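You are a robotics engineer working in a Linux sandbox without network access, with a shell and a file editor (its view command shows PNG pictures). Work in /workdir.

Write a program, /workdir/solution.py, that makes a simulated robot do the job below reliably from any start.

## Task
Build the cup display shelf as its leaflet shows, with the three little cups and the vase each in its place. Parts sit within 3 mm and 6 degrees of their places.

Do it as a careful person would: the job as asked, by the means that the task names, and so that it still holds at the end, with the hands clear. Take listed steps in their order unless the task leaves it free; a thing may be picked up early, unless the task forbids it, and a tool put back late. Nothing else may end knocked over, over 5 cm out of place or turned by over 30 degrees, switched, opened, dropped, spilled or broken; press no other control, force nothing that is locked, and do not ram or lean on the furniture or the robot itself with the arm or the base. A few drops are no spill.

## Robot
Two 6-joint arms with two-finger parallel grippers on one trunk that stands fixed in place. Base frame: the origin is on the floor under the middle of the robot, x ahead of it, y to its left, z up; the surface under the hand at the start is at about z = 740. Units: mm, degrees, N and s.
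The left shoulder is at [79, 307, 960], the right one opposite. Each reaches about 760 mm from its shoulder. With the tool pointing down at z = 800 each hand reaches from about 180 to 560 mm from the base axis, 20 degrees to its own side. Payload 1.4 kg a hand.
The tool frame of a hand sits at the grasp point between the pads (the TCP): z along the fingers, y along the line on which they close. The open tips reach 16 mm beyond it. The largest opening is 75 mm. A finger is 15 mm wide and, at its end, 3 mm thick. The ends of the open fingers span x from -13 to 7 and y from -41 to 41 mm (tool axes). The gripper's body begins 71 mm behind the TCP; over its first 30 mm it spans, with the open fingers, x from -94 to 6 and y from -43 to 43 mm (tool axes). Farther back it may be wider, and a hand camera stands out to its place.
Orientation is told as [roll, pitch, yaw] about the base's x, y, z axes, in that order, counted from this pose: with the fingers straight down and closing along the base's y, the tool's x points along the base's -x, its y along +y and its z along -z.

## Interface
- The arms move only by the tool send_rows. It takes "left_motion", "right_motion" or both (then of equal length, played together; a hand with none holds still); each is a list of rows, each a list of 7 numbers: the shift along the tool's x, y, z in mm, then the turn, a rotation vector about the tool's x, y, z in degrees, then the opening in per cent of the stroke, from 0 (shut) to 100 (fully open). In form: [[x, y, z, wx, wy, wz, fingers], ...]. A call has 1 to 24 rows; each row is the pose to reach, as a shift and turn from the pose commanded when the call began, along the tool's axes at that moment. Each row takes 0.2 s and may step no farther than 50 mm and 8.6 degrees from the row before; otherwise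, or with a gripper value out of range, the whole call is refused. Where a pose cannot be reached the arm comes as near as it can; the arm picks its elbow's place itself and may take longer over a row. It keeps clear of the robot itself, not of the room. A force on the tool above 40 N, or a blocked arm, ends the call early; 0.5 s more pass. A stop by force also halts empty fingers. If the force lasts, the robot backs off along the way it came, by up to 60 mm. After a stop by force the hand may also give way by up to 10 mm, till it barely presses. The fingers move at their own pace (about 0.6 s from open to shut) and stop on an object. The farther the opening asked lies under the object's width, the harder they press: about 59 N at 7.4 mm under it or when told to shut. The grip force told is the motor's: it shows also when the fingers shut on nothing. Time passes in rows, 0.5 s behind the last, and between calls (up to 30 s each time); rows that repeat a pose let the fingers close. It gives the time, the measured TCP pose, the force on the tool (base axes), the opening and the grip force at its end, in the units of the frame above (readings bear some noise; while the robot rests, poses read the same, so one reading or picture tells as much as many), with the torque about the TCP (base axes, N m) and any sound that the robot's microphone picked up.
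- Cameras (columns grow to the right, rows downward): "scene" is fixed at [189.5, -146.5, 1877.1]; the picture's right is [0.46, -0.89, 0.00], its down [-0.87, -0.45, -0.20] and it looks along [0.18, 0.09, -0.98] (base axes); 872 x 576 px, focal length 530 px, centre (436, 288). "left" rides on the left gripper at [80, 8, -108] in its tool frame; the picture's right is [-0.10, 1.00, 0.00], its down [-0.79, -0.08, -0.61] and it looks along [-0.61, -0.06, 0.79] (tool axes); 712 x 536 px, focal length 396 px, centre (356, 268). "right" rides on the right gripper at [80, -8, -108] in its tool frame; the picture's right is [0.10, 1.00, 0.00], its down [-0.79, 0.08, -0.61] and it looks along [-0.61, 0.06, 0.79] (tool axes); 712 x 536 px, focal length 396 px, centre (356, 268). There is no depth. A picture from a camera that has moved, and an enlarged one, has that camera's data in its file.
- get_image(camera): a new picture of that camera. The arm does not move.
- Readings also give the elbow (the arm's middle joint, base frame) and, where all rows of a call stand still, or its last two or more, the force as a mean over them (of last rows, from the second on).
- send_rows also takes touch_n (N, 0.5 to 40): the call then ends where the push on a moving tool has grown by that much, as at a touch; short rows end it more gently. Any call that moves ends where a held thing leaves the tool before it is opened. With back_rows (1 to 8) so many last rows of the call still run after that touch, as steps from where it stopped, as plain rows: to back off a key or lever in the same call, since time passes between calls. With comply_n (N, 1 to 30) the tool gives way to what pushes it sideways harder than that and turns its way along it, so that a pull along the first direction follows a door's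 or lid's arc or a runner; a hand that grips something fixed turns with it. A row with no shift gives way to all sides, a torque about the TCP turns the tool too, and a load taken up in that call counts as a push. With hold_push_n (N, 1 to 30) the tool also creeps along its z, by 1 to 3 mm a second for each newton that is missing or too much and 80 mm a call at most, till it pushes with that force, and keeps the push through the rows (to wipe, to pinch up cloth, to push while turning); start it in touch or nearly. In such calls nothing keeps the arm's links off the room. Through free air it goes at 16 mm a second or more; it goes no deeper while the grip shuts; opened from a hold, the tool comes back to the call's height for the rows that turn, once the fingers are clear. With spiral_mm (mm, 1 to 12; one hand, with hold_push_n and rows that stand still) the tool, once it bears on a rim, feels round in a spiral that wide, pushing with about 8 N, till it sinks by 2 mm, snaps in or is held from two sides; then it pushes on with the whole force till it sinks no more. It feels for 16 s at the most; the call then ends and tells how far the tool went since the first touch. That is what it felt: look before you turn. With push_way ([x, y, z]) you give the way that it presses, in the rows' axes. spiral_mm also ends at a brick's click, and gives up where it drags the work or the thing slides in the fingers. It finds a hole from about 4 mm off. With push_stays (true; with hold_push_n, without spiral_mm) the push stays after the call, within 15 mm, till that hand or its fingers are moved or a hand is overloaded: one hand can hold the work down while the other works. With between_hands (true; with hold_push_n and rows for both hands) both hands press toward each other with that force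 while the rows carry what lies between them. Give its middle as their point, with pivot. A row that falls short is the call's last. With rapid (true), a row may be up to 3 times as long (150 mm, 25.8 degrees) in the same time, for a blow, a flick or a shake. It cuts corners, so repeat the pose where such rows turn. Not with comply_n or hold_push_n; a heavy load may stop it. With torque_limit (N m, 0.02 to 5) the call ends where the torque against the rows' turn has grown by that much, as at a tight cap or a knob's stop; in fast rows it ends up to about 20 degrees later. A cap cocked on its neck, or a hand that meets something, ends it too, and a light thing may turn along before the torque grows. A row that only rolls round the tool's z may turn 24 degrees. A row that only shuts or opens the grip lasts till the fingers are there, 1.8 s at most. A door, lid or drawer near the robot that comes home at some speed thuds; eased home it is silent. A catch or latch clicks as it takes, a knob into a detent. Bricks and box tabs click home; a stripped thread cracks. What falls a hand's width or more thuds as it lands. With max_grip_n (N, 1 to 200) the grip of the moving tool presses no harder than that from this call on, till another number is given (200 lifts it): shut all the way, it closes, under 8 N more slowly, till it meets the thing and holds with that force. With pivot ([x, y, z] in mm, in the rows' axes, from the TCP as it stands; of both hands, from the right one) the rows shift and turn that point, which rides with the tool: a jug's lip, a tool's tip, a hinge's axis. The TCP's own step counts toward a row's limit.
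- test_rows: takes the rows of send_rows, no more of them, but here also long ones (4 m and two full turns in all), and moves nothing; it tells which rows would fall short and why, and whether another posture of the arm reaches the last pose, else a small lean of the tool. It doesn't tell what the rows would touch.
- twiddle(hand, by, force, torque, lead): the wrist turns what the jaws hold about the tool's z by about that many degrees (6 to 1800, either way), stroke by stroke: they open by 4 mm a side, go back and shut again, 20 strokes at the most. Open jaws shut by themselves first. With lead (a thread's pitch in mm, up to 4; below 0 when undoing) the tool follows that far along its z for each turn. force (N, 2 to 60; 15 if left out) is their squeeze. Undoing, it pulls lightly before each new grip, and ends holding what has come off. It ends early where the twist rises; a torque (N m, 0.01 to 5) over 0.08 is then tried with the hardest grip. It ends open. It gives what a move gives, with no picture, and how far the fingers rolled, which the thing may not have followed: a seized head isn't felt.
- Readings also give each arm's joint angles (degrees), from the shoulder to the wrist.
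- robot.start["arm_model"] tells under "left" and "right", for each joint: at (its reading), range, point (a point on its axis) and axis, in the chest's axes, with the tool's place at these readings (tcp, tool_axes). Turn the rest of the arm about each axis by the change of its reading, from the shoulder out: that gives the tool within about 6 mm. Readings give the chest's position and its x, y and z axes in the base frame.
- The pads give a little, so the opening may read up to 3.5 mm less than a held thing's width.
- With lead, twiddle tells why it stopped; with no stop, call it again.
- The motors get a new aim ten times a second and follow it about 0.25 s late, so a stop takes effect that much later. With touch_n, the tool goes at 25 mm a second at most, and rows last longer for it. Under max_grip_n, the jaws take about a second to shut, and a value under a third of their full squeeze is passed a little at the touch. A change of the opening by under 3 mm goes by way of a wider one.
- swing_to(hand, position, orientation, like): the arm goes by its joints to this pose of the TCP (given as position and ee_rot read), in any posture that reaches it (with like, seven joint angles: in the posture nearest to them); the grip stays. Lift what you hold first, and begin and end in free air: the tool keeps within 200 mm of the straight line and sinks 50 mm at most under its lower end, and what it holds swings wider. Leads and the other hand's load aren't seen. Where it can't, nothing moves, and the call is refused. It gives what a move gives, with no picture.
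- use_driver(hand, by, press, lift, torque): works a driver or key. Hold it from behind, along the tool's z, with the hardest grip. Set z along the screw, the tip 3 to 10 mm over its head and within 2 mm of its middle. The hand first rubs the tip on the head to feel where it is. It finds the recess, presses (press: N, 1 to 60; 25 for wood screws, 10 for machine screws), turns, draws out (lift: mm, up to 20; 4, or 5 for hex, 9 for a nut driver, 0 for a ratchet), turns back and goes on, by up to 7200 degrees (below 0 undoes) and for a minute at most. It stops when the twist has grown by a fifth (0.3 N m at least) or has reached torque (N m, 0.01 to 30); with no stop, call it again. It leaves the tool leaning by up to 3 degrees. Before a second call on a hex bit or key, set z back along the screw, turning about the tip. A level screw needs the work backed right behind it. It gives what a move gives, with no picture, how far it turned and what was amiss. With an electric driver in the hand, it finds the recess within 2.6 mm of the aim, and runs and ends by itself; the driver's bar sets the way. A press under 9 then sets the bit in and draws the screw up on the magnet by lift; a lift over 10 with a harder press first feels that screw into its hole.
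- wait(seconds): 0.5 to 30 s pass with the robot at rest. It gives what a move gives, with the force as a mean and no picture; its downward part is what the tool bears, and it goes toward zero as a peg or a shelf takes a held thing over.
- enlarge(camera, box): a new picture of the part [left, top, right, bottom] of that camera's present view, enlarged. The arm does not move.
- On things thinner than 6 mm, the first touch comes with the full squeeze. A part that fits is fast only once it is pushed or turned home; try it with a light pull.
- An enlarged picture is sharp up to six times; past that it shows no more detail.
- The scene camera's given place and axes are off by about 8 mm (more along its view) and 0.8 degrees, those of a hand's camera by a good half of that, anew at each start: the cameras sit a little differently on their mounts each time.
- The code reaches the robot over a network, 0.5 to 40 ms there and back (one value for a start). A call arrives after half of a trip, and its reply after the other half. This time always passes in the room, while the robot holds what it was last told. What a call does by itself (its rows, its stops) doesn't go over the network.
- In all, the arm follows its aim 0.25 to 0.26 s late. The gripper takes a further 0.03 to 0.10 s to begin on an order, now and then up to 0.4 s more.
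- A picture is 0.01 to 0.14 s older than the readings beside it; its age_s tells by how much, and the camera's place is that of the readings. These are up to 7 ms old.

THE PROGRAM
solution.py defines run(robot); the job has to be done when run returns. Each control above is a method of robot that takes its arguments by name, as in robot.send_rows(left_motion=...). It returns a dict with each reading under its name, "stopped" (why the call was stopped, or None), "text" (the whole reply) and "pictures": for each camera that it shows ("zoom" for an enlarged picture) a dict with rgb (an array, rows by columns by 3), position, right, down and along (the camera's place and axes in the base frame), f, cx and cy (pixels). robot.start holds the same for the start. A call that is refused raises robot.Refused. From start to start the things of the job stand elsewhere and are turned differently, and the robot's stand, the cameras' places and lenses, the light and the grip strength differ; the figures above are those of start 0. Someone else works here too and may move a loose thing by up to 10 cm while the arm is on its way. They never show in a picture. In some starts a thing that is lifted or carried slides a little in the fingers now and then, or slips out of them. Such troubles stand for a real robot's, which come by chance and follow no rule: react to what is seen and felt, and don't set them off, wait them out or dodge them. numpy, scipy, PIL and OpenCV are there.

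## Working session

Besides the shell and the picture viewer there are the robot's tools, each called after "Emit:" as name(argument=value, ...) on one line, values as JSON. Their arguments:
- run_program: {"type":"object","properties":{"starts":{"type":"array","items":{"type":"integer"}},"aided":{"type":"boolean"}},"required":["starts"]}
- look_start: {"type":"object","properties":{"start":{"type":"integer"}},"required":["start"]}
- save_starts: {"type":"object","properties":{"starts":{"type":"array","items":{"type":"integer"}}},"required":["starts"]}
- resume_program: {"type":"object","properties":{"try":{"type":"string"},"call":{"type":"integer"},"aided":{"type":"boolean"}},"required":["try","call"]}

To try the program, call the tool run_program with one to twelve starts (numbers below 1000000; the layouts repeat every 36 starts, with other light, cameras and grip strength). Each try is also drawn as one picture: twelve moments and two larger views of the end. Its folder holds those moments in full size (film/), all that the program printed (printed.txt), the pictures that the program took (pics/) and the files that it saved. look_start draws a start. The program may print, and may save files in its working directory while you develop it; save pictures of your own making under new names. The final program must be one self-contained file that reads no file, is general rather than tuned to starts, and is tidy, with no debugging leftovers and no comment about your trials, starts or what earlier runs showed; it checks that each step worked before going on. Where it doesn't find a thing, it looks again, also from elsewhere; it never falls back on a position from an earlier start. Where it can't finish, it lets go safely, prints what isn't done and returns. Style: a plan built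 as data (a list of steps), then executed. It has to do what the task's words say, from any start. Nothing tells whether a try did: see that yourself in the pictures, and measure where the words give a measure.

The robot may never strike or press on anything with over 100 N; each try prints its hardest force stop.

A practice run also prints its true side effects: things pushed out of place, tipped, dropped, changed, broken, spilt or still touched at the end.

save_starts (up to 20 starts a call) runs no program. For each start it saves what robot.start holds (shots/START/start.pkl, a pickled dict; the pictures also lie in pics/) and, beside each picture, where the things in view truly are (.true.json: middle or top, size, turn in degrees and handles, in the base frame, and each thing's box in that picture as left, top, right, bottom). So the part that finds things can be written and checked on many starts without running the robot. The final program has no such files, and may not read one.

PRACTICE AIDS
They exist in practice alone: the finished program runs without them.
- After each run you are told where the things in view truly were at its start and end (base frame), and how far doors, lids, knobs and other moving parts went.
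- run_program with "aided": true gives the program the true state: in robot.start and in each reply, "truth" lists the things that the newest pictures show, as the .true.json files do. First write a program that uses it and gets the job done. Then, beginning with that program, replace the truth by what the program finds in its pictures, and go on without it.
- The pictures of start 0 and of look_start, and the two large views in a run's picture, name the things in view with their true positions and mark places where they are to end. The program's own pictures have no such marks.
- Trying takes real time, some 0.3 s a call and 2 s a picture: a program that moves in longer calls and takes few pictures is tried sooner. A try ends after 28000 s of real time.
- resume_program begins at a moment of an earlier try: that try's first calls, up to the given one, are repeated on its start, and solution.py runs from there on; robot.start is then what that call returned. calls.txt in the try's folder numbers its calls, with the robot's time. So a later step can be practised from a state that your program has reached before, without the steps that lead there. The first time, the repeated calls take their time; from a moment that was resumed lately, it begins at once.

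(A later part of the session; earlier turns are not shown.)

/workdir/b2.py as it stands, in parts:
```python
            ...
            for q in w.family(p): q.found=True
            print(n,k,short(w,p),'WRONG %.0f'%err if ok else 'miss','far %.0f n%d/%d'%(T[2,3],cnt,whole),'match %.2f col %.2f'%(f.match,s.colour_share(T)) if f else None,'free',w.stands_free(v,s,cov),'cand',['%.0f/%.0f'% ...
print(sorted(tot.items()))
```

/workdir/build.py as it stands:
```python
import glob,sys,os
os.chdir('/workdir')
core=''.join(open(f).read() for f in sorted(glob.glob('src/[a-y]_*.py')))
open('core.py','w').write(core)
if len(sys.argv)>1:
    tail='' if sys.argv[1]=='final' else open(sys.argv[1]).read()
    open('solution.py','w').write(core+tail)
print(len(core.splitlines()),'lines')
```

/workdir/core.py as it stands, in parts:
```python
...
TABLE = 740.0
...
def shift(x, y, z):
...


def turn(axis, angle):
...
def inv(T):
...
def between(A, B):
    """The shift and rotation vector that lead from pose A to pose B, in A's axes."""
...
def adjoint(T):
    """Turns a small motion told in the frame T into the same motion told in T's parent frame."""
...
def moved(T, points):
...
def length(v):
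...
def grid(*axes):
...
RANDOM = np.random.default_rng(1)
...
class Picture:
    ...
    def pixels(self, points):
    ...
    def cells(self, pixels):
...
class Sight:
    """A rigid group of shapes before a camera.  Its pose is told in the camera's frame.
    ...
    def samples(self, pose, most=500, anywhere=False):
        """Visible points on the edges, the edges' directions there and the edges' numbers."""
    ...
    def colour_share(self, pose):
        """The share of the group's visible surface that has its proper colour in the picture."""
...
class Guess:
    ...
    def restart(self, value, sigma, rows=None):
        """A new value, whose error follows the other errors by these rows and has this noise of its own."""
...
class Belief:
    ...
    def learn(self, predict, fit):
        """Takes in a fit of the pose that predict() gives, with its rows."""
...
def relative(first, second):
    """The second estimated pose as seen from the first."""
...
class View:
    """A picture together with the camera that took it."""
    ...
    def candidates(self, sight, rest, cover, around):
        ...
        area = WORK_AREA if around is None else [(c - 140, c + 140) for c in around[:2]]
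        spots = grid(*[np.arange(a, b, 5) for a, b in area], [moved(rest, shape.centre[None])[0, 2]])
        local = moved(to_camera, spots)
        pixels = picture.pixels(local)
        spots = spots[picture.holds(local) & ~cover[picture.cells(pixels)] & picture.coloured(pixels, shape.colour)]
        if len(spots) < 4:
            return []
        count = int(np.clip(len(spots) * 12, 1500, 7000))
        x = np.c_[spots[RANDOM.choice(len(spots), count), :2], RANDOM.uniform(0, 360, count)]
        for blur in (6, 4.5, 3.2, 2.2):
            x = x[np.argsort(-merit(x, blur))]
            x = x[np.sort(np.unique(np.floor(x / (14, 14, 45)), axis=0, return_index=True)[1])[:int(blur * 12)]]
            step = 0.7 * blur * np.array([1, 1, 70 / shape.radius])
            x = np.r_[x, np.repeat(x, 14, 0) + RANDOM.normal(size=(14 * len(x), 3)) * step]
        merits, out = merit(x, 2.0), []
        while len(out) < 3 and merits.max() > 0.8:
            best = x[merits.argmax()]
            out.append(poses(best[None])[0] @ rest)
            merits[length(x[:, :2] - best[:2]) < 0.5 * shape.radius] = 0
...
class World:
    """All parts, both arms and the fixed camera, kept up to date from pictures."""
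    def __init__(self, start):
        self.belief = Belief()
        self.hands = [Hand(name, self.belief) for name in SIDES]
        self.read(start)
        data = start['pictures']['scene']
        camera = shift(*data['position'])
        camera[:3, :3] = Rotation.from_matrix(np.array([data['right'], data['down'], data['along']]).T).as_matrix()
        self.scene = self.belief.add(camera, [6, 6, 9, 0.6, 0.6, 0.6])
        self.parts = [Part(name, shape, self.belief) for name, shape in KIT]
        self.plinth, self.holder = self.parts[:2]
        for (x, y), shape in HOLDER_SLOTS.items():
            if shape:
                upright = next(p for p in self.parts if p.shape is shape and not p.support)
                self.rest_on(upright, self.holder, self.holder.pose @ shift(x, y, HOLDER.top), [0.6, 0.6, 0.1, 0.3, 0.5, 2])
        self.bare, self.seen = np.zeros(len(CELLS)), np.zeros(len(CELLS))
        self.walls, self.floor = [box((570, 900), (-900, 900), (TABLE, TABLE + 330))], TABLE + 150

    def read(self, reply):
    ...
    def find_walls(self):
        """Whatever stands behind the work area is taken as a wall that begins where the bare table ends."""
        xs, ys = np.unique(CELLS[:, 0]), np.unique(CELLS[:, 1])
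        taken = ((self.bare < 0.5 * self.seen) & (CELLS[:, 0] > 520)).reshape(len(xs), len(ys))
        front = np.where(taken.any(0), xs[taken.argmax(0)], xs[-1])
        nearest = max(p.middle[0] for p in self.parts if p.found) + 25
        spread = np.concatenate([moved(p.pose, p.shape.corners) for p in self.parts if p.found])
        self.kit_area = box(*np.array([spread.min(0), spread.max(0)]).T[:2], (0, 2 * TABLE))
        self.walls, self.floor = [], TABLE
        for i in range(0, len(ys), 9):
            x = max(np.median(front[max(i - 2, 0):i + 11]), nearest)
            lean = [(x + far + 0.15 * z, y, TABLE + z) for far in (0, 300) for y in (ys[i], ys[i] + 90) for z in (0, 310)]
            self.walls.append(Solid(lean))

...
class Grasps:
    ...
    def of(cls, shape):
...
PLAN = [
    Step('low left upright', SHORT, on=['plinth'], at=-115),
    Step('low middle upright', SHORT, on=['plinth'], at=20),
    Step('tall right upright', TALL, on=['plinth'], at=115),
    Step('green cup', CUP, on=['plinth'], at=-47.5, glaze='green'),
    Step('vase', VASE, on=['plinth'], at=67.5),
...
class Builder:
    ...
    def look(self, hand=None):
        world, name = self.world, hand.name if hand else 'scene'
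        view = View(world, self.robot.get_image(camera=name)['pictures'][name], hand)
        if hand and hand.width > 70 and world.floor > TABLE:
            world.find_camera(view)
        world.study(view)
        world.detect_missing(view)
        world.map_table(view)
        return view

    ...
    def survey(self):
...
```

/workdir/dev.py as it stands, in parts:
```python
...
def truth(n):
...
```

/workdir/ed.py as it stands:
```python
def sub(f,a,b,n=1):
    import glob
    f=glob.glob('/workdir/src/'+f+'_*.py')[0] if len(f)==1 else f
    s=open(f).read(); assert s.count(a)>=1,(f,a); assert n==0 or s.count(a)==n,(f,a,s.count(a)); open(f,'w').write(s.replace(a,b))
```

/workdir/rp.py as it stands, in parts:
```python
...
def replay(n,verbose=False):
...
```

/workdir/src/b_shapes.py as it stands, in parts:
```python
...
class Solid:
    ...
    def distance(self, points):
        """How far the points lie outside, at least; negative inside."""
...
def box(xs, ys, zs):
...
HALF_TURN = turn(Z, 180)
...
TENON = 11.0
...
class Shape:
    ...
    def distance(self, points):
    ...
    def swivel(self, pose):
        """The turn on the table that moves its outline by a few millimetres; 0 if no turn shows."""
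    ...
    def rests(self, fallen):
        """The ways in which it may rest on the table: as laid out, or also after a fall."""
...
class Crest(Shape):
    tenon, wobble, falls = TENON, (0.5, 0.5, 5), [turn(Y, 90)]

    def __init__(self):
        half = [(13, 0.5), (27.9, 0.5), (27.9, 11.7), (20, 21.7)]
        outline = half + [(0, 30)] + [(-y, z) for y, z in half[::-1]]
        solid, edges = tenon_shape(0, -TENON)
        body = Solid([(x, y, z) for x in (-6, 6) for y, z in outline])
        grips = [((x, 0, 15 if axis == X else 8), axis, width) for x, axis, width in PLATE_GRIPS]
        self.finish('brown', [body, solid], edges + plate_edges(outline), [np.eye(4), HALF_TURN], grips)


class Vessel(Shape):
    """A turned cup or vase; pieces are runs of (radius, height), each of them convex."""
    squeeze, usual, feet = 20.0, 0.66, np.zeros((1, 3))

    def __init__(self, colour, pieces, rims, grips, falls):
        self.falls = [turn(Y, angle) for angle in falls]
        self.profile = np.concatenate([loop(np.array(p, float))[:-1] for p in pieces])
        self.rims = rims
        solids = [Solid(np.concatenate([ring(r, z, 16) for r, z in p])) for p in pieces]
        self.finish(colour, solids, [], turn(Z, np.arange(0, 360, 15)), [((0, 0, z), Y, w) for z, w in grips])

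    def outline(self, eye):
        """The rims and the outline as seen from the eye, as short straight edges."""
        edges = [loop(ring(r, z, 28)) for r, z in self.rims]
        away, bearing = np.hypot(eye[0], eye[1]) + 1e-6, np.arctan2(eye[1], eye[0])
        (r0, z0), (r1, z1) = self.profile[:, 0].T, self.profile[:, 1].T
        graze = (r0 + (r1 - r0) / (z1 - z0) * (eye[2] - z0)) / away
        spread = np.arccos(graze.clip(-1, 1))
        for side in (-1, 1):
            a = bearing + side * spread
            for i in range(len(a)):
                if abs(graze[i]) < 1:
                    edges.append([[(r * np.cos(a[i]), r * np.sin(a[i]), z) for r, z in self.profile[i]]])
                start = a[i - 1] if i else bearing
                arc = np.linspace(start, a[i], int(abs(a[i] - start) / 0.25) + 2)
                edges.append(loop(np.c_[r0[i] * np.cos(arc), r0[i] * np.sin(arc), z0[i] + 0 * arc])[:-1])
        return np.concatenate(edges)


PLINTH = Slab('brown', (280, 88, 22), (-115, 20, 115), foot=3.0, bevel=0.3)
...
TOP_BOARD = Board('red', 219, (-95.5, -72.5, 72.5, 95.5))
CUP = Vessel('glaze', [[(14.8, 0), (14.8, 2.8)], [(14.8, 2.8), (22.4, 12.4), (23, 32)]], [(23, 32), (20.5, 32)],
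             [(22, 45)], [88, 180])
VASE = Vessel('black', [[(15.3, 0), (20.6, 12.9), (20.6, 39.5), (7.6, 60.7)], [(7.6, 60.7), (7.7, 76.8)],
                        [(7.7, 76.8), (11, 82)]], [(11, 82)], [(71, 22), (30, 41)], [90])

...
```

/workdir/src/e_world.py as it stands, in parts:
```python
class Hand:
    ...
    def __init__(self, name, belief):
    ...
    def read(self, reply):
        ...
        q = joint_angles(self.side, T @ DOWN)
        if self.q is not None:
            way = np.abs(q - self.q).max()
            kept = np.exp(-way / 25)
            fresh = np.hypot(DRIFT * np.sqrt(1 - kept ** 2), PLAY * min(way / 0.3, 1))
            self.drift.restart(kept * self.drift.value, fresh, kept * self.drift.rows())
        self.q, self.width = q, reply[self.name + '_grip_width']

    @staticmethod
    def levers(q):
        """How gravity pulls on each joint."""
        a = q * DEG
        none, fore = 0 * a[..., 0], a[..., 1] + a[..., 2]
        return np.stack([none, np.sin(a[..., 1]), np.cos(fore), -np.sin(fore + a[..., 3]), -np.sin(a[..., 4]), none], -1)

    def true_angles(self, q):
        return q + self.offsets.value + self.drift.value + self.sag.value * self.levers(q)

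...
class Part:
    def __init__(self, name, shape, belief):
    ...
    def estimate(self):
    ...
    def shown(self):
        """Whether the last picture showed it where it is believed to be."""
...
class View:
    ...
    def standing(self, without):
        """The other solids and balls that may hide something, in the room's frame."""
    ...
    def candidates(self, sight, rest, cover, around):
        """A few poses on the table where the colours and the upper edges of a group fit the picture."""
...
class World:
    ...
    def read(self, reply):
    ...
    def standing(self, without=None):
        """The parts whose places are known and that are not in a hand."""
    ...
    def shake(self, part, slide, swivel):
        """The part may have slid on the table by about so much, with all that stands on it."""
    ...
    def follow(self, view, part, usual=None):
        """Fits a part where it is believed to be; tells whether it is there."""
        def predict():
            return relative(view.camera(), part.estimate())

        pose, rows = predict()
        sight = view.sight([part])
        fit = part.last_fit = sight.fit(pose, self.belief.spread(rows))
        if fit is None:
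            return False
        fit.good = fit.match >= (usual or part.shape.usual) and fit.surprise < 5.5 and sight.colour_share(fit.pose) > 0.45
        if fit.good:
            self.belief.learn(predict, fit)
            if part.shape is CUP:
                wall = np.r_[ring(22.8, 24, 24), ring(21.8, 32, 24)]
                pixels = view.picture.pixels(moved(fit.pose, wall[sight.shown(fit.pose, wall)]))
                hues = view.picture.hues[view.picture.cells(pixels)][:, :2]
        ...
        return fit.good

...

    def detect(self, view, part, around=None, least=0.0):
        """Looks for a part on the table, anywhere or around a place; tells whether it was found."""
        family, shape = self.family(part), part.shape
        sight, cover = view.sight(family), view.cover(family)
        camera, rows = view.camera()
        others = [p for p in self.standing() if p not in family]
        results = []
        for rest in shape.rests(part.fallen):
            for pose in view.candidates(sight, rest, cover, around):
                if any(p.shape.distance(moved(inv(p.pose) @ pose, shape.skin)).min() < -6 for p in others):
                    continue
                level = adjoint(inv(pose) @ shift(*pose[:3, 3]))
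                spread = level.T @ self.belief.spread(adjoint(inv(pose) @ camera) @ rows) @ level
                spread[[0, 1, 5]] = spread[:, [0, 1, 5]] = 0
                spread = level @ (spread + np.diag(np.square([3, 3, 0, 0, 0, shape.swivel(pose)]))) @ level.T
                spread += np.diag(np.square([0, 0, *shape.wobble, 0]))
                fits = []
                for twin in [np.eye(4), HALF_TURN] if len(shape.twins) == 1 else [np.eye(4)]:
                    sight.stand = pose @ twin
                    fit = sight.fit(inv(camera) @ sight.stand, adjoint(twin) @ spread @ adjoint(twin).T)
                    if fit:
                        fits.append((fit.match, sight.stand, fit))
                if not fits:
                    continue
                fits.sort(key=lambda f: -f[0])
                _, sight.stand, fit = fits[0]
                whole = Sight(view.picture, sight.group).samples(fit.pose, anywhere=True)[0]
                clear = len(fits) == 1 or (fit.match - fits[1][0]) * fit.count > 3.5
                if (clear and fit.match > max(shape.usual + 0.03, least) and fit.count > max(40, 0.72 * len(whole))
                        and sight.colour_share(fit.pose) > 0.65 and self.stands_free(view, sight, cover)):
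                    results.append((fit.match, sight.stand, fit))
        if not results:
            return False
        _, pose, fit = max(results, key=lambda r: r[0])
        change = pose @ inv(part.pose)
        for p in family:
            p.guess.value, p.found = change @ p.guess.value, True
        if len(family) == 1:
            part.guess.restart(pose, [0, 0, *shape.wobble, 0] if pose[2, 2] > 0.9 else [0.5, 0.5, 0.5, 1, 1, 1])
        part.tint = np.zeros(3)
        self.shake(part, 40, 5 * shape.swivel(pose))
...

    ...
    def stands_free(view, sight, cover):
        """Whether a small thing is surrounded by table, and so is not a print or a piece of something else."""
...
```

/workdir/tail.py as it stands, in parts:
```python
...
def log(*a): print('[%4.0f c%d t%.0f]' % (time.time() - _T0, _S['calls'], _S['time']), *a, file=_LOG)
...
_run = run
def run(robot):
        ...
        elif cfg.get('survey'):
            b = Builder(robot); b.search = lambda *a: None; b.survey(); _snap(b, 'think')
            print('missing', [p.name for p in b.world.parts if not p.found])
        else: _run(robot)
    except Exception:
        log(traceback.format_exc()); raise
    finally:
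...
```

```bash
cd /workdir; python - <<'EOF'
import sys; sys.path.insert(0,'/workdir')
from ed import sub
s=open('src/e_world.py').read()
a=s.index('    def detect(self, view, part'); b=s.index('    @staticmethod\n    def stands_free')
new='''    def detect(self, view, part, around=None, least=0.0):
        """Looks for a part on the table, anywhere or around a place; tells whether it was found."""
        family, shape = self.family(part), part.shape
        sight, cover = view.sight(family), view.cover(family)
        camera, rows = view.camera()
        others = [(p.shape, inv(p.pose)) for p in self.standing() if p not in family]
        others += [(wall, np.eye(4)) for wall in self.walls if self.floor == TABLE]
        poses = [pose for rest in shape.rests(part.fallen) for pose in view.candidates(sight, rest, cover, around)]
        results = []
        for pose in poses + [pose @ HALF_TURN for pose in poses if len(shape.twins) == 1]:
            if any(thing.distance(moved(T @ pose, shape.skin)).min() < -6 for thing, T in others):
                continue
            level = adjoint(inv(pose) @ shift(*pose[:3, 3]))
            spread = level.T @ self.belief.spread(adjoint(inv(pose) @ camera) @ rows) @ level
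            spread[[0, 1, 5]] = spread[:, [0, 1, 5]] = 0
            spread = level @ (spread + np.diag(np.square([3, 3, 0, 0, 0, shape.swivel(pose)]))) @ level.T
            sight.stand = pose
            fit = sight.fit(inv(camera) @ pose, spread + np.diag(np.square([0, 0, *shape.wobble, 0])))
            if fit and fit.match > max(shape.usual + 0.04, least) and sight.colour_share(fit.pose) > 0.8:
                whole = Sight(view.picture, sight.group).samples(fit.pose, anywhere=True)[0]
                if (fit.count > max(24, 0.72 * len(whole)) and self.stands_free(view, sight, cover)
                        and (shape is not PLINTH or self.right_way_round(sight, fit.pose))):
                    results.append((fit.match, pose, fit))
        if not results:
            return False
        _, pose, fit = max(results, key=lambda r: r[0])
        change = pose @ inv(part.pose)
        for p in family:
            p.guess.value, p.found = change @ p.guess.value, True
        if len(family) == 1:
            part.guess.restart(pose, [0, 0, *shape.wobble, 0] if pose[2, 2] > 0.9 else [0.5, 0.5, 0.5, 1, 1, 1])
        part.tint = np.zeros(3)
        self.shake(part, 40, 5 * shape.swivel(pose))
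        self.belief.learn(lambda: relative(view.camera(), part.estimate()), fit)
        for p in family:
            self.follow(view, p, p.shape.usual - 0.05)
        return True

    @staticmethod
    def right_way_round(sight, pose):
        """Whether the plinth's middle slot, which lies off centre, is on the side where it should be."""
        if len(sight.group) > 1:
            return True
        points, picture = grid((PLINTH.slots[1], -PLINTH.slots[1]), (-5, 0, 5), [PLINTH.top]), sight.picture
        light = picture.hues[picture.cells(picture.pixels(moved(pose, points)))][:, 2]
        return sight.shown(pose, points).all() and light[:3].mean() < light[3:].mean() - 0.2

'''
open('src/e_world.py','w').write(s[:a]+new+s[b:])
sub('b',"tenon, wobble, falls = TENON, (0.5, 0.5, 5), [turn(Y, 90)]","tenon, usual, wobble, falls = TENON, 0.72, (0.5, 0.5, 5), [turn(Y, 90)]")
sub('b',"squeeze, usual, feet = 20.0, 0.66, np.zeros((1, 3))","squeeze, feet = 20.0, np.zeros((1, 3))")
sub('b',"""    def __init__(self, colour, pieces, rims, grips, falls):
        self.falls = [turn(Y, angle) for angle in falls]""","""    def __init__(self, colour, usual, pieces, rims, grips, falls):
        self.usual, self.falls = usual, [turn(Y, angle) for angle in falls]""")
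sub('b',"""CUP = Vessel('glaze', [[(14.8, 0), (14.8, 2.8)], [(14.8, 2.8), (22.4, 12.4), (23, 32)]], [(23, 32), (20.5, 32)],
             [(22, 45)], [88, 180])
VASE = Vessel('black', [[(15.3, 0), (20.6, 12.9), (20.6, 39.5), (7.6, 60.7)], [(7.6, 60.7), (7.7, 76.8)],
                        [(7.7, 76.8), (11, 82)]], [(11, 82)], [(71, 22), (30, 41)], [90])""","""CUP = Vessel('glaze', 0.63, [[(14.8, 0), (14.8, 2.8)], [(14.8, 2.8), (22.4, 12.4), (23, 32)]],
             rims=[(23, 32), (20.5, 32)], grips=[(22, 45)], falls=[88, 180])
VASE = Vessel('black', 0.54, [[(15.3, 0), (20.6, 12.9), (20.6, 39.5), (7.6, 60.7)], [(7.6, 60.7), (7.7, 76.8)],
                              [(7.7, 76.8), (11, 82)]], rims=[(11, 82)], grips=[(71, 22), (30, 41)], falls=[90])""")
sub('e',"sight.colour_share(fit.pose) > 0.45","sight.colour_share(fit.pose) > 0.55")
EOF
python build.py; export OMP_NUM_THREADS=1; python rp.py 0 1 2 3 4 5 > tmp/a.txt & python rp.py 6 7 8 9 10 11 > tmp/b.txt; wait; cat tmp/a.txt tmp/b.txt
```

```text
1900 lines
0 8s plinth0(-6 0 -0.0 0.5d) holder1(-9 1 0.0 0.3d) four2(-6 2 0.0 0.4d) three3(-6 -1 0.0 0.5d) top4(-4 -1 0.0 0.4d) vase5(-4 1 0.0) crest12(-10 3 -1.2 1.1d) crest13(-7 -0 -0.2 0.4d) cup14(-1 -0 0.0) cup15(-6 -1 0.0) cup16(-5 1 0.0)
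    plinth0@1 four2@1 three3@1 top4@1 vase5@1 cup14@1 cup15@1 cup16@1 crest12@2 holder1@9 crest13@9 [[-0.04, -0.1], [-0.05, 0.08], [0.03, 0.01]]
1 10s plinth0(2 3 -0.0 0.4d) MISSING holder1 four2(2 4 0.0 0.6d) three3(3 3 0.0 0.4d) top4(5 2 -0.0 0.6d) MISSING vase5 MISSING crest12 MISSING crest13 cup14(4 2 0.1) cup15(2 2 0.1) cup16(3 2 0.0)
    three3@1 top4@1 cup14@1 four2@3 plinth0@5 cup15@5 cup16@9 [[0.03, 0.0], [-0.07, 0.06], [-0.13, -0.24]]
2 8s plinth0(1 5 -0.0 0.3d) holder1(2 6 0.0 -0.0d) four2(1 6 0.0 -0.5d) three3(1 6 -0.0 0.1d) top4(1 4 0.0 -0.1d) vase5(2 5 0.0) crest12(1 6 -0.0 0.2d) MISSING crest13 cup14(2 5 0.0) cup15(3 4 -0.0) cup16(1 6 0.0)
    three3@1 top4@1 vase5@1 cup14@1 cup15@1 crest12@2 holder1@3 plinth0@4 four2@4 cup16@5 [[0.03, 0.01], [-0.07, -0.14], [-0.06, 0.07]]
3 6s plinth0(-2 1 -0.0 0.3d) holder1(-4 1 0.0 0.7d) four2(-2 3 0.0 -0.1d) three3(-1 2 -0.0 0.8d) top4(1 0 0.0 -0.0d) vase5(2 1 -0.0) crest12(-5 2 0.1 0.9d) crest13(-3 1 -0.0 0.5d) cup14(1 2 0.0) cup15(0 1 0.1) cup16(-1 0 0.1)
    plinth0@1 four2@1 three3@1 top4@1 vase5@1 crest12@1 crest13@1 cup14@1 cup15@1 holder1@3 cup16@5 [[-0.07, 0.07], [0.03, 0.01], [-0.1, -0.19]]
4 5s plinth0(6 -0 -0.0 0.6d) holder1(5 -1 0.0 0.7d) four2(6 0 -0.0 0.2d) three3(6 -1 0.0 0.6d) top4(7 -1 0.0 -0.1d) vase5(8 -0 -0.0) crest12(6 -0 0.3 -0.1d) crest13(5 1 -0.2 -0.3d) cup14(8 -1 0.0) cup15(7 -0 0.0) cup16(9 0 -0.0)
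    plinth0@1 four2@1 three3@1 top4@1 vase5@1 crest12@1 cup14@1 cup15@1 cup16@1 crest13@2 holder1@3 [[-0.06, 0.06], [0.03, -0.01], [-0.06, -0.14]]
5 6s plinth0(-12 4 -0.0 -0.3d) holder1(-9 4 0.0 -0.6d) four2(-13 3 0.0 -0.3d) three3(-14 2 -0.0 -0.5d) top4(-16 5 0.0 -0.5d) vase5(-16 2 0.0) crest12(-10 6 0.2 -0.5d) crest13(-8 5 -0.0 -0.2d) cup14(-18 3 -0.0) cup15(-15 3 0.1) cup16(-16 3 0.0)
    plinth0@1 holder1@1 four2@1 three3@1 top4@1 vase5@1 crest12@1 crest13@1 cup14@1 cup15@4 cup16@5 [[-0.09, -0.18], [-0.05, 0.07], [0.03, 0.01]]
6 5s plinth0(8 -3 -0.0 0.2d) holder1(7 -3 0.0 0.1d) four2(8 -2 -0.0 0.4d) three3(10 -3 0.0 0.3d) top4(10 -4 -0.0 0.6d) vase5(10 -4 0.1) crest12(8 -2 0.0 -0.1d) crest13(6 -3 0.1 -0.1d) cup14(8 -4 0.1) cup15(11 -5 0.0) cup16(9 -2 0.0)
    plinth0@1 holder1@1 four2@1 three3@1 top4@1 vase5@1 crest12@1 crest13@1 cup14@1 cup15@1 cup16@1 [[0.03, 0.01], [-0.07, -0.14], [-0.07, 0.07]]
7 7s plinth0(21 3 -0.0 1.1d) holder1(16 6 0.0 1.3d) four2(21 7 -0.0 0.9d) three3(24 5 0.0 1.0d) top4(27 1 -0.0 1.0d) vase5(32 6 -0.0) crest12(16 3 -0.0 1.8d) crest13(20 1 -0.2 1.0d) cup14(-141 -100 -0.0) cup15(29 5 0.1) cup16(27 6 0.1)
    four2@1 three3@1 top4@1 vase5@1 cup14@1 cup15@1 cup16@1 holder1@2 crest12@2 crest13@5 plinth0@9 [[-0.06, -0.12], [0.03, 0.01], [-0.06, 0.07]]
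8 6s plinth0(-4 1 -0.0 -0.1d) holder1(-3 2 0.0 -0.3d) four2(-4 1 0.0 -0.3d) three3(-4 1 0.0 -0.2d) top4(-5 1 0.0 -0.1d) vase5(-6 1 -0.0) crest12(-4 2 0.2 -0.2d) crest13(-3 2 0.2 0.0d) cup14(-5 0 -0.1) cup15(-6 1 -0.2) cup16(-5 1 0.2)
    holder1@1 three3@1 top4@1 crest12@1 crest13@1 cup14@1 cup15@1 cup16@1 four2@3 plinth0@4 vase5@6 [[-0.06, 0.07], [0.06, 0.05], [-0.09, -0.18]]
9 10s plinth0(-2 -9 -0.0 -0.3d) holder1(-3 -9 0.0 0.4d) four2(-3 -8 -0.0 0.4d) three3(-2 -9 -0.0 0.0d) top4(-2 -9 -0.0 -0.4d) vase5(-1 -9 0.0) crest12(-2 -8 0.1 0.2d) crest13(-3 -8 -0.2 0.2d) cup14(-2 -9 0.0) cup15(-2 -9 0.0) cup16(-2 -9 0.0)
    four2@1 top4@1 cup14@1 holder1@3 crest12@3 three3@4 crest13@5 cup15@5 vase5@6 cup16@7 plinth0@9 [[-0.07, 0.06], [0.02, 0.0], [-0.13, -0.22]]
10 5s plinth0(6 8 -0.0 0.1d) holder1(5 9 0.0 0.1d) four2(6 8 0.0 0.2d) three3(6 8 0.0 0.7d) top4(7 7 -0.0 -0.4d) vase5(6 8 0.0) crest12(5 8 0.6 -0.3d) crest13(7 9 -0.4 -0.1d) cup14(6 7 0.0) cup15(6 8 0.0) cup16(8 8 -0.0)
    plinth0@1 holder1@1 four2@1 three3@1 top4@1 vase5@1 crest12@1 crest13@1 cup14@1 cup15@1 cup16@1 [[0.03, 0.01], [-0.07, -0.16], [-0.07, 0.07]]
11 7s plinth0(-12 -1 -0.0 0.3d) holder1(-12 0 0.0 -0.7d) four2(-13 -1 0.0 -0.5d) three3(-13 -1 0.0 0.1d) top4(-14 -0 0.0 -0.6d) vase5(-14 -1 0.0) crest12(-11 0 0.3 -0.6d) crest13(-12 0 0.0 0.3d) cup14(-14 -1 0.0) cup15(-14 -1 -0.0) cup16(-13 0 -0.0)
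    plinth0@1 four2@1 three3@1 top4@1 crest12@1 crest13@1 cup14@1 cup15@1 holder1@3 cup16@5 vase5@7 [[-0.09, -0.18], [0.02, -0.01], [-0.06, 0.06]]
```

```bash
cd /workdir; cat > b6.py <<'EOF'
import sys; from dev import *
import rp
name=sys.argv[1]
oc=c.View.candidates; of=c.Sight.fit; od=c.World.detect; S={}
def cand(self,sight,rest,cover,around):
    r=oc(self,sight,rest,cover,around)
    if S.get('on'):
        t=S['t']; C=self.camera()[0]; old=sight.stand; sight.stand=t; T=c.inv(C)@t; cnt=len(sight.samples(T)[0]); whole=len(c.Sight(self.picture,sight.group).samples(T,anywhere=True)[0]); sight.stand=old
        S['txt']='look %d vis %d/%d cand %s'%(S['k'],cnt,whole,['%.0f/%.0f'%(c.length((x-t)[:2,3]),c.between(t,x)[5]) for x in r]); S['vis']=cnt/max(whole,1)
    return r
def fit(self,pose,cov):
    f=of(self,pose,cov)
    if S.get('on') and f and len(self.group)==S['len']: S['txt']+=' | m%.2f n%d col%.2f s%.1f'%(f.match,f.count,self.colour_share(f.pose),f.surprise)
    return f
def det(self,view,part,*a):
    S['on']=part.name==name; S['len']=len(self.family(part))
    r=od(self,view,part,*a)
    if S['on'] and S['vis']>.65 and not r: print('  ',S['txt'],r)
    S['on']=False; return r
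om=c.World.study
def study(self,v): S['k']+=1; return om(self,v)
c.View.candidates=cand; c.Sight.fit=fit; c.World.detect=det; c.World.study=study
for n in map(int,sys.argv[2:]):
    S['k']=0; S['t']=[t for s,t in truth(n) if s==name][0]; print(n); rp.replay(n)
EOF
export OMP_NUM_THREADS=1; python b6.py holder 0 1 2 3 4 7 9 11 > tmp/a.txt & (python b6.py plinth 1 2 7 8 9; python b6.py 'four-slot board' 1 2 8; python b6.py vase 1) > tmp/b.txt; wait; cat tmp/a.txt tmp/b.txt
```

```text
0
   look 1 vis 341/341 cand ['3/178', '67/-1'] | m0.63 n340 col0.96 s1.5 | m0.44 n335 col0.81 s5.0 | m0.84 n342 col0.97 s1.5 | m0.19 n330 col0.64 s1.7 False
   look 4 vis 480/505 cand ['7/-0'] | m0.85 n470 col0.96 s4.5 | m0.54 n472 col0.96 s4.2 False
   look 5 vis 364/466 cand ['20/179', '84/-3'] | m0.51 n417 col0.81 s4.6 | m0.19 n434 col0.64 s2.1 | m0.41 n355 col0.99 s1.6 | m0.07 n405 col0.49 s0.4 False
1
   look 2 vis 401/529 cand ['60/-0'] | m0.22 n310 col0.66 s2.7 | m0.20 n323 col0.53 s1.8 False
   look 9 vis 320/446 cand ['3/-180'] | m0.53 n318 col0.94 s0.9 | m0.83 n315 col0.96 s0.7 False
2
3
   look 1 vis 381/381 cand ['8/-178'] | m0.57 n393 col0.97 s1.3 | m0.81 n381 col0.97 s1.7 False
   look 2 vis 320/484 cand ['2/-180'] | m0.54 n386 col0.87 s0.7 | m0.93 n335 col0.95 s0.8 False
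4
   look 1 vis 346/346 cand ['26/177'] | m0.22 n344 col0.82 s2.5 | m0.27 n345 col0.92 s2.4 False
7
   look 1 vis 524/524 cand ['11/2'] | m0.84 n524 col0.95 s1.7 | m0.58 n522 col0.85 s1.4 False
9
11
   look 1 vis 328/328 cand ['11/-0', '69/9'] | m0.79 n330 col0.96 s1.2 | m0.11 n327 col0.69 s1.5 | m0.57 n332 col0.92 s1.1 | m0.14 n329 col0.51 s1.2 False
1
2
7
8
   look 1 vis 164/164 cand ['14/0', '322/36', '290/44'] | m0.96 n165 col0.61 s1.4 | m0.31 n198 col1.00 s1.2 | m0.18 n165 col0.93 s0.9 | m0.90 n165 col0.59 s1.4 | m0.32 n198 col0.99 s1.8 | m0.17 n166 col0.90 s1.1 False
9
   look 5 vis 176/242 cand ['6/180', '91/179'] | m0.61 n195 col0.96 s0.3 | m0.46 n196 col0.62 s1.1 | m0.65 n183 col0.97 s0.3 | m0.44 n190 col0.58 s1.7 False
   look 9 vis 231/238 cand ['3/-180', '83/179'] | m0.75 n233 col0.98 s0.4 | m0.76 n232 col0.95 s0.4 False
1
   look 1 vis 93/93 cand ['214/36', '49/-1', '430/-173'] | m0.58 n83 col0.98 s1.5 | m0.89 n72 col1.00 s1.7 | m0.22 n79 col0.81 s1.5 False
2
   look 1 vis 67/89 cand ['213/-4'] | m0.72 n109 col0.99 s2.4 False
8
   look 1 vis 104/136 cand ['178/7', '27/-2', '117/-1'] | m0.67 n110 col0.99 s1.0 | m0.69 n120 col0.97 s0.7 | m0.51 n121 col0.95 s1.1 False
1
   look 6 vis 61/61 cand ['14/60'] | m0.66 n64 col0.70 s0.8 False
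   look 9 vis 72/83 cand ['13/123', '522/-165', '516/-114'] | m0.67 n86 col0.67 s0.7 | m0.02 n47 col0.93 s0.3 | m0.12 n34 col0.91 s0.8 False
```

```bash
cd /workdir; python - <<'EOF'
import sys; sys.path.insert(0,'/workdir')
from ed import sub
sub('e',"""            if fit and fit.match > max(shape.usual + 0.04, least) and sight.colour_share(fit.pose) > 0.8:
""","""            if fit and fit.match - 0.35 * max(0.85 - sight.colour_share(fit.pose), 0) > max(shape.usual + 0.04, least):
""")
sub('b',"""    usual, wobble, falls = 0.82, (0.03, 0.02, 0.01), []
""","""    wobble, falls = (0.03, 0.02, 0.01), []
""")
sub('b','''    """A shelf board: gripped across its width, or lengthwise with a finger in a slot."""
''','''    """A shelf board: gripped across its width, or lengthwise with a finger in a slot."""
    usual = 0.8
''')
EOF
python build.py; export OMP_NUM_THREADS=1; python rp.py 0 1 2 3 4 5 > tmp/a.txt & python rp.py 6 7 8 9 10 11 > tmp/b.txt; wait; cat tmp/a.txt tmp/b.txt | grep -o "^[0-9]* [0-9]*s\|MISSING [a-z0-9]*\|^    .*@[0-9]" | tr '\n' ' ' | sed 's/\([0-9]* [0-9]*s \)/\n\1/g'; python rp.py 1;  python mont.py tmp/m.jpg 3 0.85 tmp/rp[1-9].jpg
```

```text
1901 lines

0 6s     plinth0@1 holder1@1 four2@1 three3@1 top4@1 vase5@1 cup14@1 cup15@1 crest12@2 crest13@5 cup16@5 
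1 9s     three3@1 top4@1 cup14@1 holder1@2 crest12@2 four2@3 plinth0@5 crest13@5 cup15@5 vase5@6 cup16@9 
2 7s     three3@1 top4@1 vase5@1 cup14@1 cup15@1 crest12@2 holder1@3 crest13@3 plinth0@4 four2@4 cup16@5 
3 6s     plinth0@1 holder1@1 four2@1 three3@1 top4@1 vase5@1 crest12@1 crest13@1 cup14@1 cup15@1 cup16@5 
4 6s     plinth0@1 holder1@1 four2@1 three3@1 top4@1 vase5@1 crest12@1 cup14@1 cup15@1 crest13@2 cup16@6 
5 6s     plinth0@1 holder1@1 four2@1 three3@1 top4@1 vase5@1 crest12@1 crest13@1 cup14@1 cup15@1 cup16@4 
6 5s     plinth0@1 holder1@1 four2@1 three3@1 top4@1 vase5@1 crest12@1 crest13@1 cup14@1 cup15@1 cup16@1 
7 7s     holder1@1 four2@1 three3@1 top4@1 vase5@1 crest12@1 cup14@1 cup15@1 cup16@1 crest13@5 plinth0@9 
8 6s     plinth0@1 holder1@1 three3@1 top4@1 crest12@1 crest13@1 cup14@1 cup15@1 cup16@1 four2@3 vase5@6 
9 10s MISSING crest13     four2@1 top4@1 cup14@1 holder1@3 crest12@3 three3@4 cup15@5 vase5@6 cup16@7 plinth0@9 
10 6s     plinth0@1 holder1@1 four2@1 three3@1 top4@1 vase5@1 crest12@1 crest13@1 cup14@1 cup15@1 cup16@6 
11 6s     plinth0@1 holder1@1 four2@1 three3@1 top4@1 vase5@1 crest12@1 crest13@1 cup14@1 cup15@1 cup16@5 1 10s plinth0(9 6 -0.0 1.0d) MISSING holder1 four2(8 9 0.0 1.1d) three3(12 8 0.0 1.0d) top4(16 6 -0.0 1.1d) vase5(13 4 -0.0) crest12(8 8 0.5 1.7d) MISSING crest13 cup14(13 6 0.1) cup15(8 4 0.1) cup16(10 4 0.0)
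    three3@1 top4@1 cup14@1 crest12@2 four2@3 plinth0@5 cup15@5 vase5@6 cup16@9 [[0.03, 0.0], [-0.08, 0.06], [-0.13, -0.22]]
```

View /workdir/tmp/m.jpg

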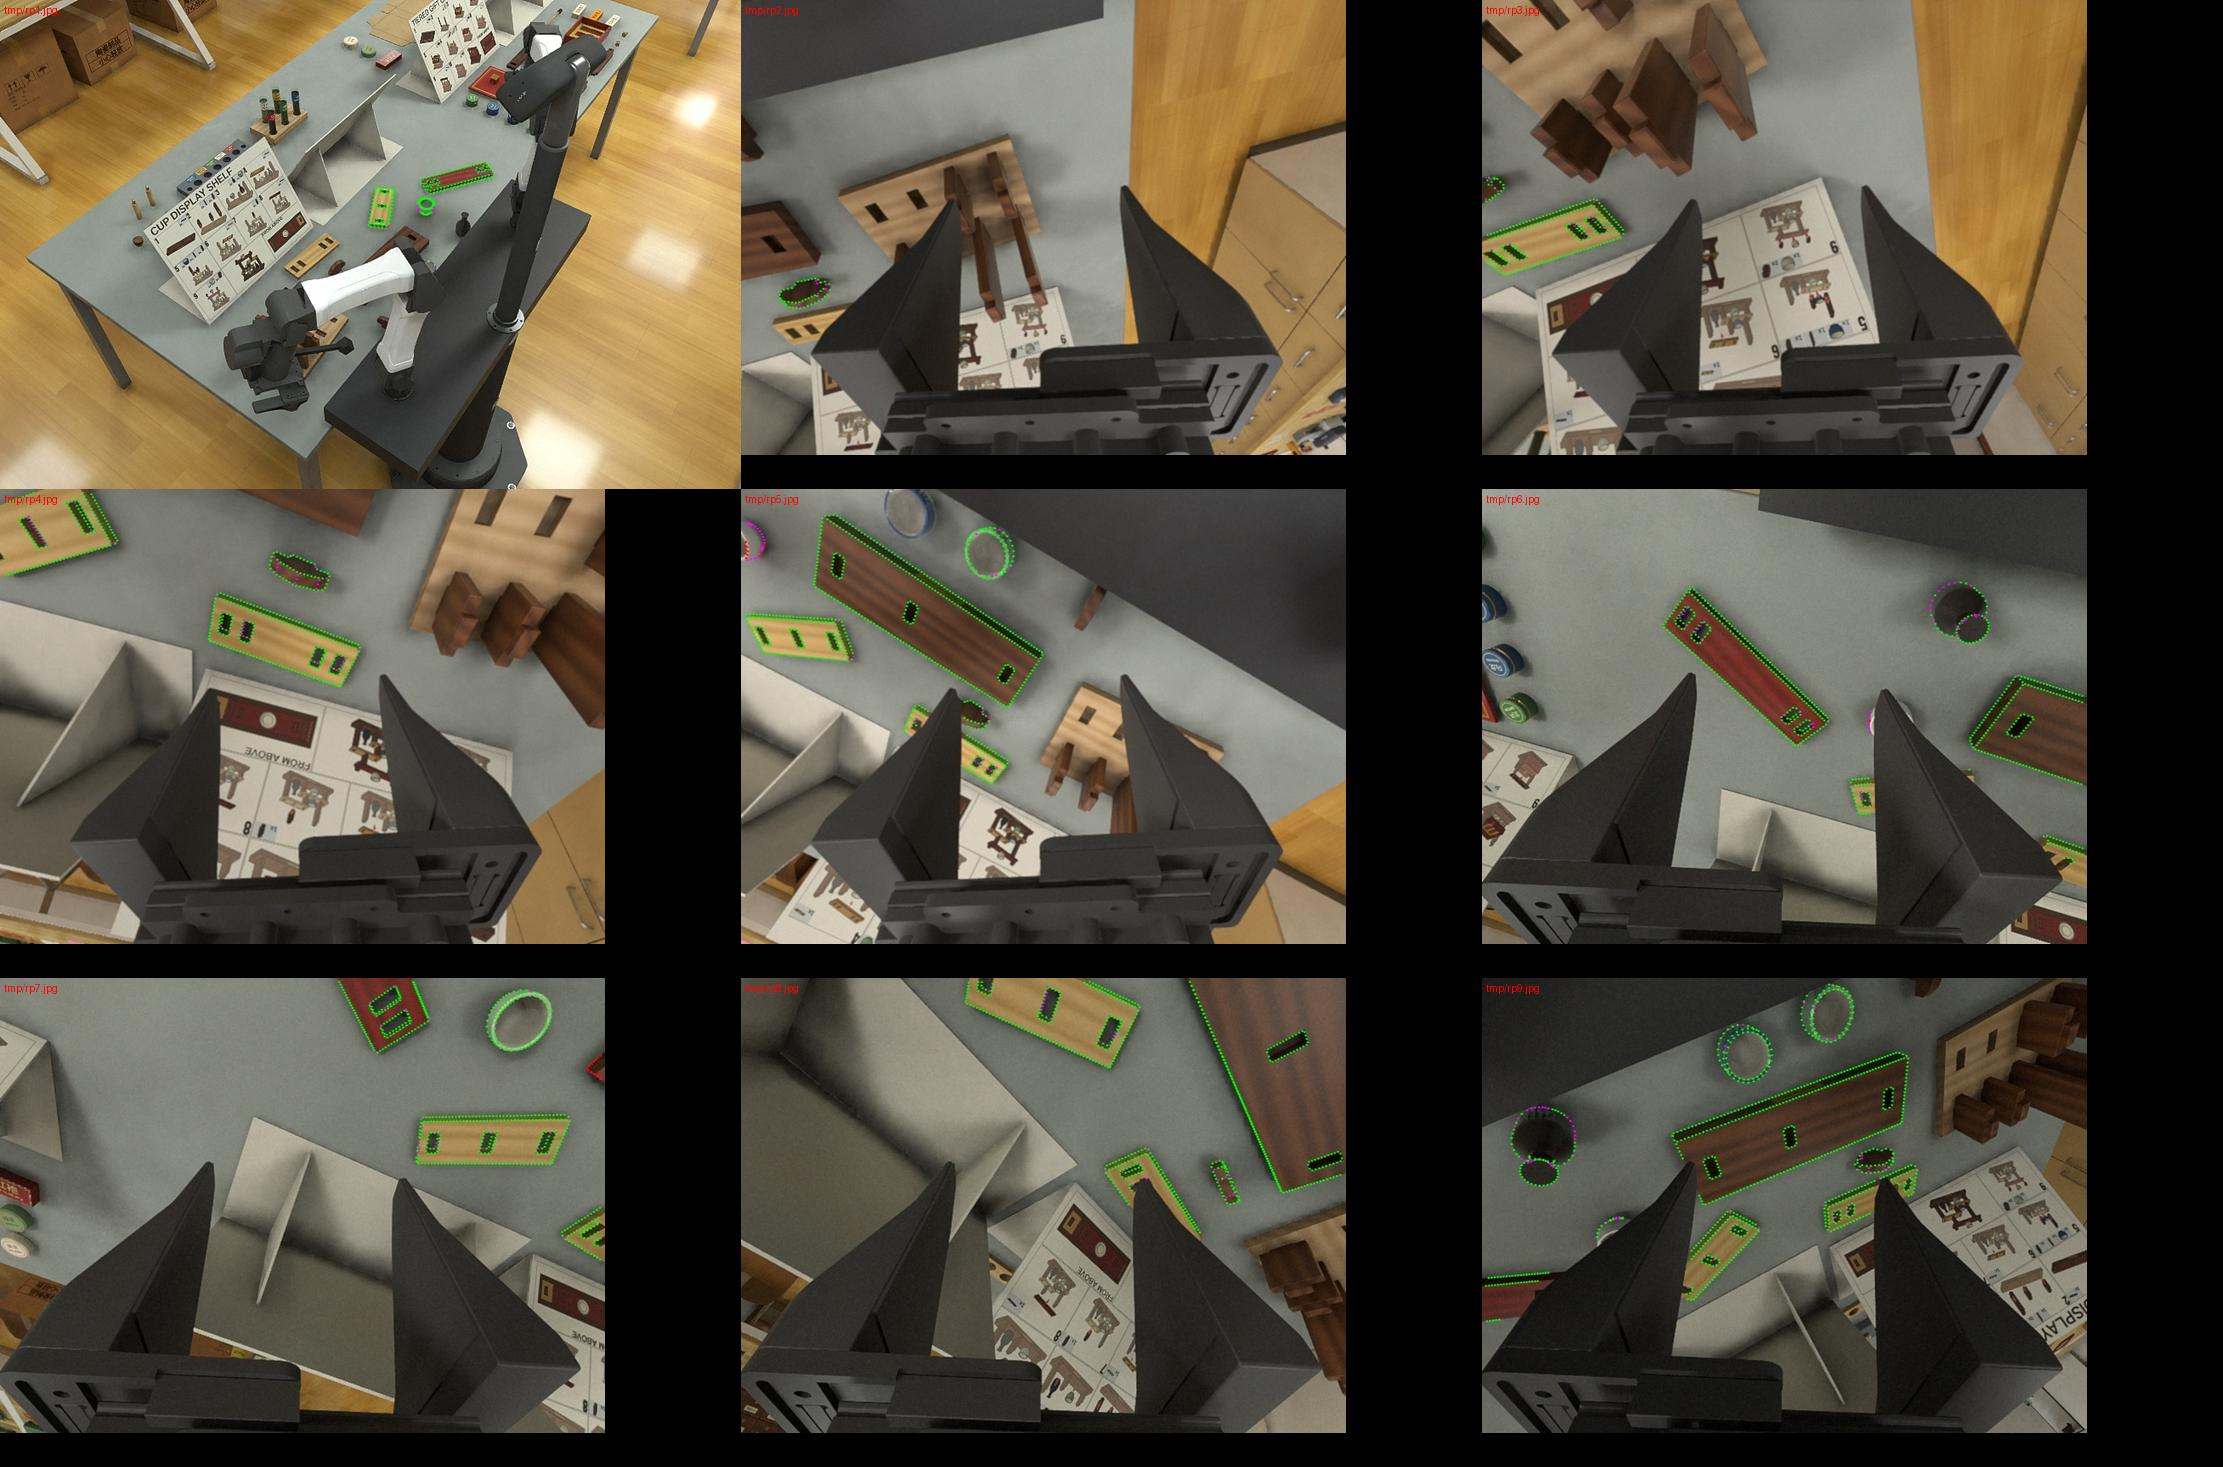

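```bash
cd /workdir; python - <<'EOF'
import sys; sys.path.insert(0,'/workdir')
from ed import sub
sub('e',"""        x = np.c_[spots[RANDOM.choice(len(spots), count), :2], RANDOM.uniform(0, 360, count)]
        for blur in (6, 4.5, 3.2, 2.2):
""","""        spots = RANDOM.normal(spots[RANDOM.choice(len(spots), count), :2], 0.15 * shape.radius)
        x = np.c_[spots, RANDOM.uniform(0, 360, count)]
        for blur in (11, 8, 6, 4.5, 3.2, 2.2)[2 * (shape.radius < 100):]:
""")
sub('e',"fit.count > max(24, 0.72 * len(whole))","fit.count > np.clip(0.72 * len(whole), 24, 240)")
sub('e',"""        self.walls, self.floor = [box((570, 900), (-900, 900), (TABLE, TABLE + 330))], TABLE + 150
""","""        self.walls, self.kit_area = [box((570, 900), (-900, 900), (TABLE, TABLE + 330))], None

    @property
    def floor(self):
        \"\"\"The height that the arms stay above: that of the tallest part, while its place is not known.\"\"\"
        return TABLE if self.kit_area and self.holder.found else TABLE + 150
""")
sub('e',"self.walls, self.floor = [], TABLE","self.walls = []")
sub('e',"if self.floor == TABLE]","if self.kit_area]")
sub('h',"if hand and hand.width > 70 and world.floor > TABLE:","if hand and hand.width > 70 and not world.kit_area:")
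sub('/workdir/tail.py',"b = Builder(robot); b.search = lambda *a: None; b.survey()","b = Builder(robot); b.survey()")
sub('/workdir/tail.py',"log(traceback.format_exc()); raise","log(traceback.format_exc()); print('CRASH')")
EOF
python build.py tail.py; echo '{}' > dev.json; export OMP_NUM_THREADS=1; python rp.py 0 1 2 3 4 5 > tmp/a.txt & python rp.py 6 7 8 9 10 11 > tmp/b.txt; wait; cat tmp/a.txt tmp/b.txt | grep -o "^[0-9]* [0-9]*s\|MISSING [a-z0-9]*\|^    .*@[0-9]" | tr '\n' ' ' | sed 's/\([0-9]* [0-9]*s \)/\n\1/g'; echo '{"until":"vase"}' > dev.json; python - <<'EOF'
import sys; sys.path.insert(0,'/workdir')
from ed import sub
sub('/workdir/tail.py',"""        else: _run(robot)""","""        elif cfg.get('until'):
            del PLAN[[s.name for s in PLAN].index(cfg['until']) + 1:]; _run(robot)
        else: _run(robot)""")
EOF
python build.py tail.py
```

```text
1907 lines

0 6s     plinth0@1 holder1@1 four2@1 three3@1 top4@1 vase5@1 cup14@1 cup15@1 crest12@2 crest13@5 cup16@5 
1 8s     three3@1 top4@1 cup14@1 holder1@2 crest12@2 four2@3 plinth0@5 crest13@5 cup15@5 cup16@5 vase5@6 
2 12s MISSING crest13     three3@1 top4@1 vase5@1 cup14@1 cup15@1 crest12@2 holder1@3 plinth0@4 four2@4 cup16@5 
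3 6s     plinth0@1 holder1@1 four2@1 three3@1 top4@1 vase5@1 crest12@1 crest13@1 cup14@1 cup15@1 cup16@5 
4 5s     plinth0@1 holder1@1 four2@1 three3@1 top4@1 vase5@1 crest12@1 cup14@1 cup15@1 cup16@1 crest13@2 
5 5s     plinth0@1 holder1@1 four2@1 three3@1 top4@1 vase5@1 crest12@1 crest13@1 cup14@1 cup15@1 cup16@4 
6 5s     plinth0@1 four2@1 three3@1 top4@1 vase5@1 crest12@1 cup14@1 cup15@1 cup16@1 holder1@2 crest13@2 
7 5s     plinth0@1 holder1@1 four2@1 three3@1 top4@1 vase5@1 crest12@1 crest13@1 cup14@1 cup15@1 cup16@1 
8 6s     holder1@1 four2@1 three3@1 top4@1 crest12@1 crest13@1 cup14@1 cup15@1 cup16@1 plinth0@4 vase5@6 
9 9s     four2@1 top4@1 cup14@1 holder1@2 crest12@2 crest13@3 three3@4 cup15@5 vase5@6 cup16@7 plinth0@9 
10 5s     plinth0@1 holder1@1 four2@1 three3@1 top4@1 vase5@1 crest12@1 crest13@1 cup14@1 cup15@1 cup16@1 
11 6s     plinth0@1 holder1@1 four2@1 three3@1 top4@1 vase5@1 crest12@1 crest13@1 cup14@1 cup15@1 cup16@5 1907 lines
```

Emit:
run_program(starts=[3])

```text
start 3: the program ran to its end; ended at 857 s after 268 calls; force stops 0; side effects: none; picture: runs/009_start3/film.png
truly, at the start (base frame, mm): shelf plinth middle [381.0, 5.0, 751.0], turned -86.0 degrees; short upright middle [374.0, 362.0, 783.0], turned -87.0 degrees; short upright middle [377.0, 312.0, 783.0], turned -87.0 degrees; tall upright middle [454.0, 367.0, 817.0], turned -87.0 degrees; short upright middle [459.0, 267.0, 783.0], turned -87.0 degrees; tall upright middle [457.0, 317.0, 817.0], turned -87.0 degrees; short upright middle [462.0, 217.0, 783.0], turned -87.0 degrees; four-slot board middle [567.0, 155.0, 746.0], turned -84.0 degrees; three-slot board middle [530.0, -53.0, 746.0], turned -71.0 degrees; long top board middle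 [327.0, -277.0, 746.0], turned 113.0 degrees; end crest middle [507.0, 431.0, 760.0], turned 78.0 degrees; end crest middle [282.0, 316.0, 760.0], turned 179.0 degrees; thimble cup middle [543.0, -373.0, 756.0], turned 46.0 degrees; little vase middle [448.0, -403.0, 781.0], turned -37.0 degrees; thimble cup middle [271.0, -109.0, 756.0], turned 163.0 degrees; thimble cup middle [434.0, -226.0, 756.0], turned 91.0 degrees
truly, at the end (base frame, mm): shelf plinth middle [381.0, 5.0, 751.0], turned -86.0 degrees; short upright middle [374.0, 362.0, 783.0], turned -87.0 degrees; short upright middle [377.0, 312.0, 783.0], turned -87.0 degrees; tall upright middle [389.0, -110.0, 823.0], turned 94.0 degrees; short upright middle [382.0, -15.0, 789.0], turned -86.0 degrees; tall upright middle [456.0, 317.0, 817.0], turned -87.0 degrees; short upright middle [373.0, 120.0, 789.0], turned -86.0 degrees; four-slot board middle [567.0, 155.0, 746.0], turned -84.0 degrees; three-slot board middle [530.0, -53.0, 746.0], turned -71.0 degrees; long top board middle [327.0, -277.0, 746.0], turned 113.0 degrees; end crest middle [507.0, 431.0, 760.0], turned 78.0 degrees; end crest middle [282.0, 316.0, 760.0], turned 179.0 degrees; thimble cup middle [377.0, 53.0, 778.0], turned 29.0 degrees; little vase middle [386.0, -62.0, 803.0], turned -12.0 degrees; thimble cup middle [271.0, -109.0, 756.0], turned 163.0 degrees; thimble cup middle [434.0, -226.0, 756.0], turned 91.0 degrees
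The shelf is built.
```

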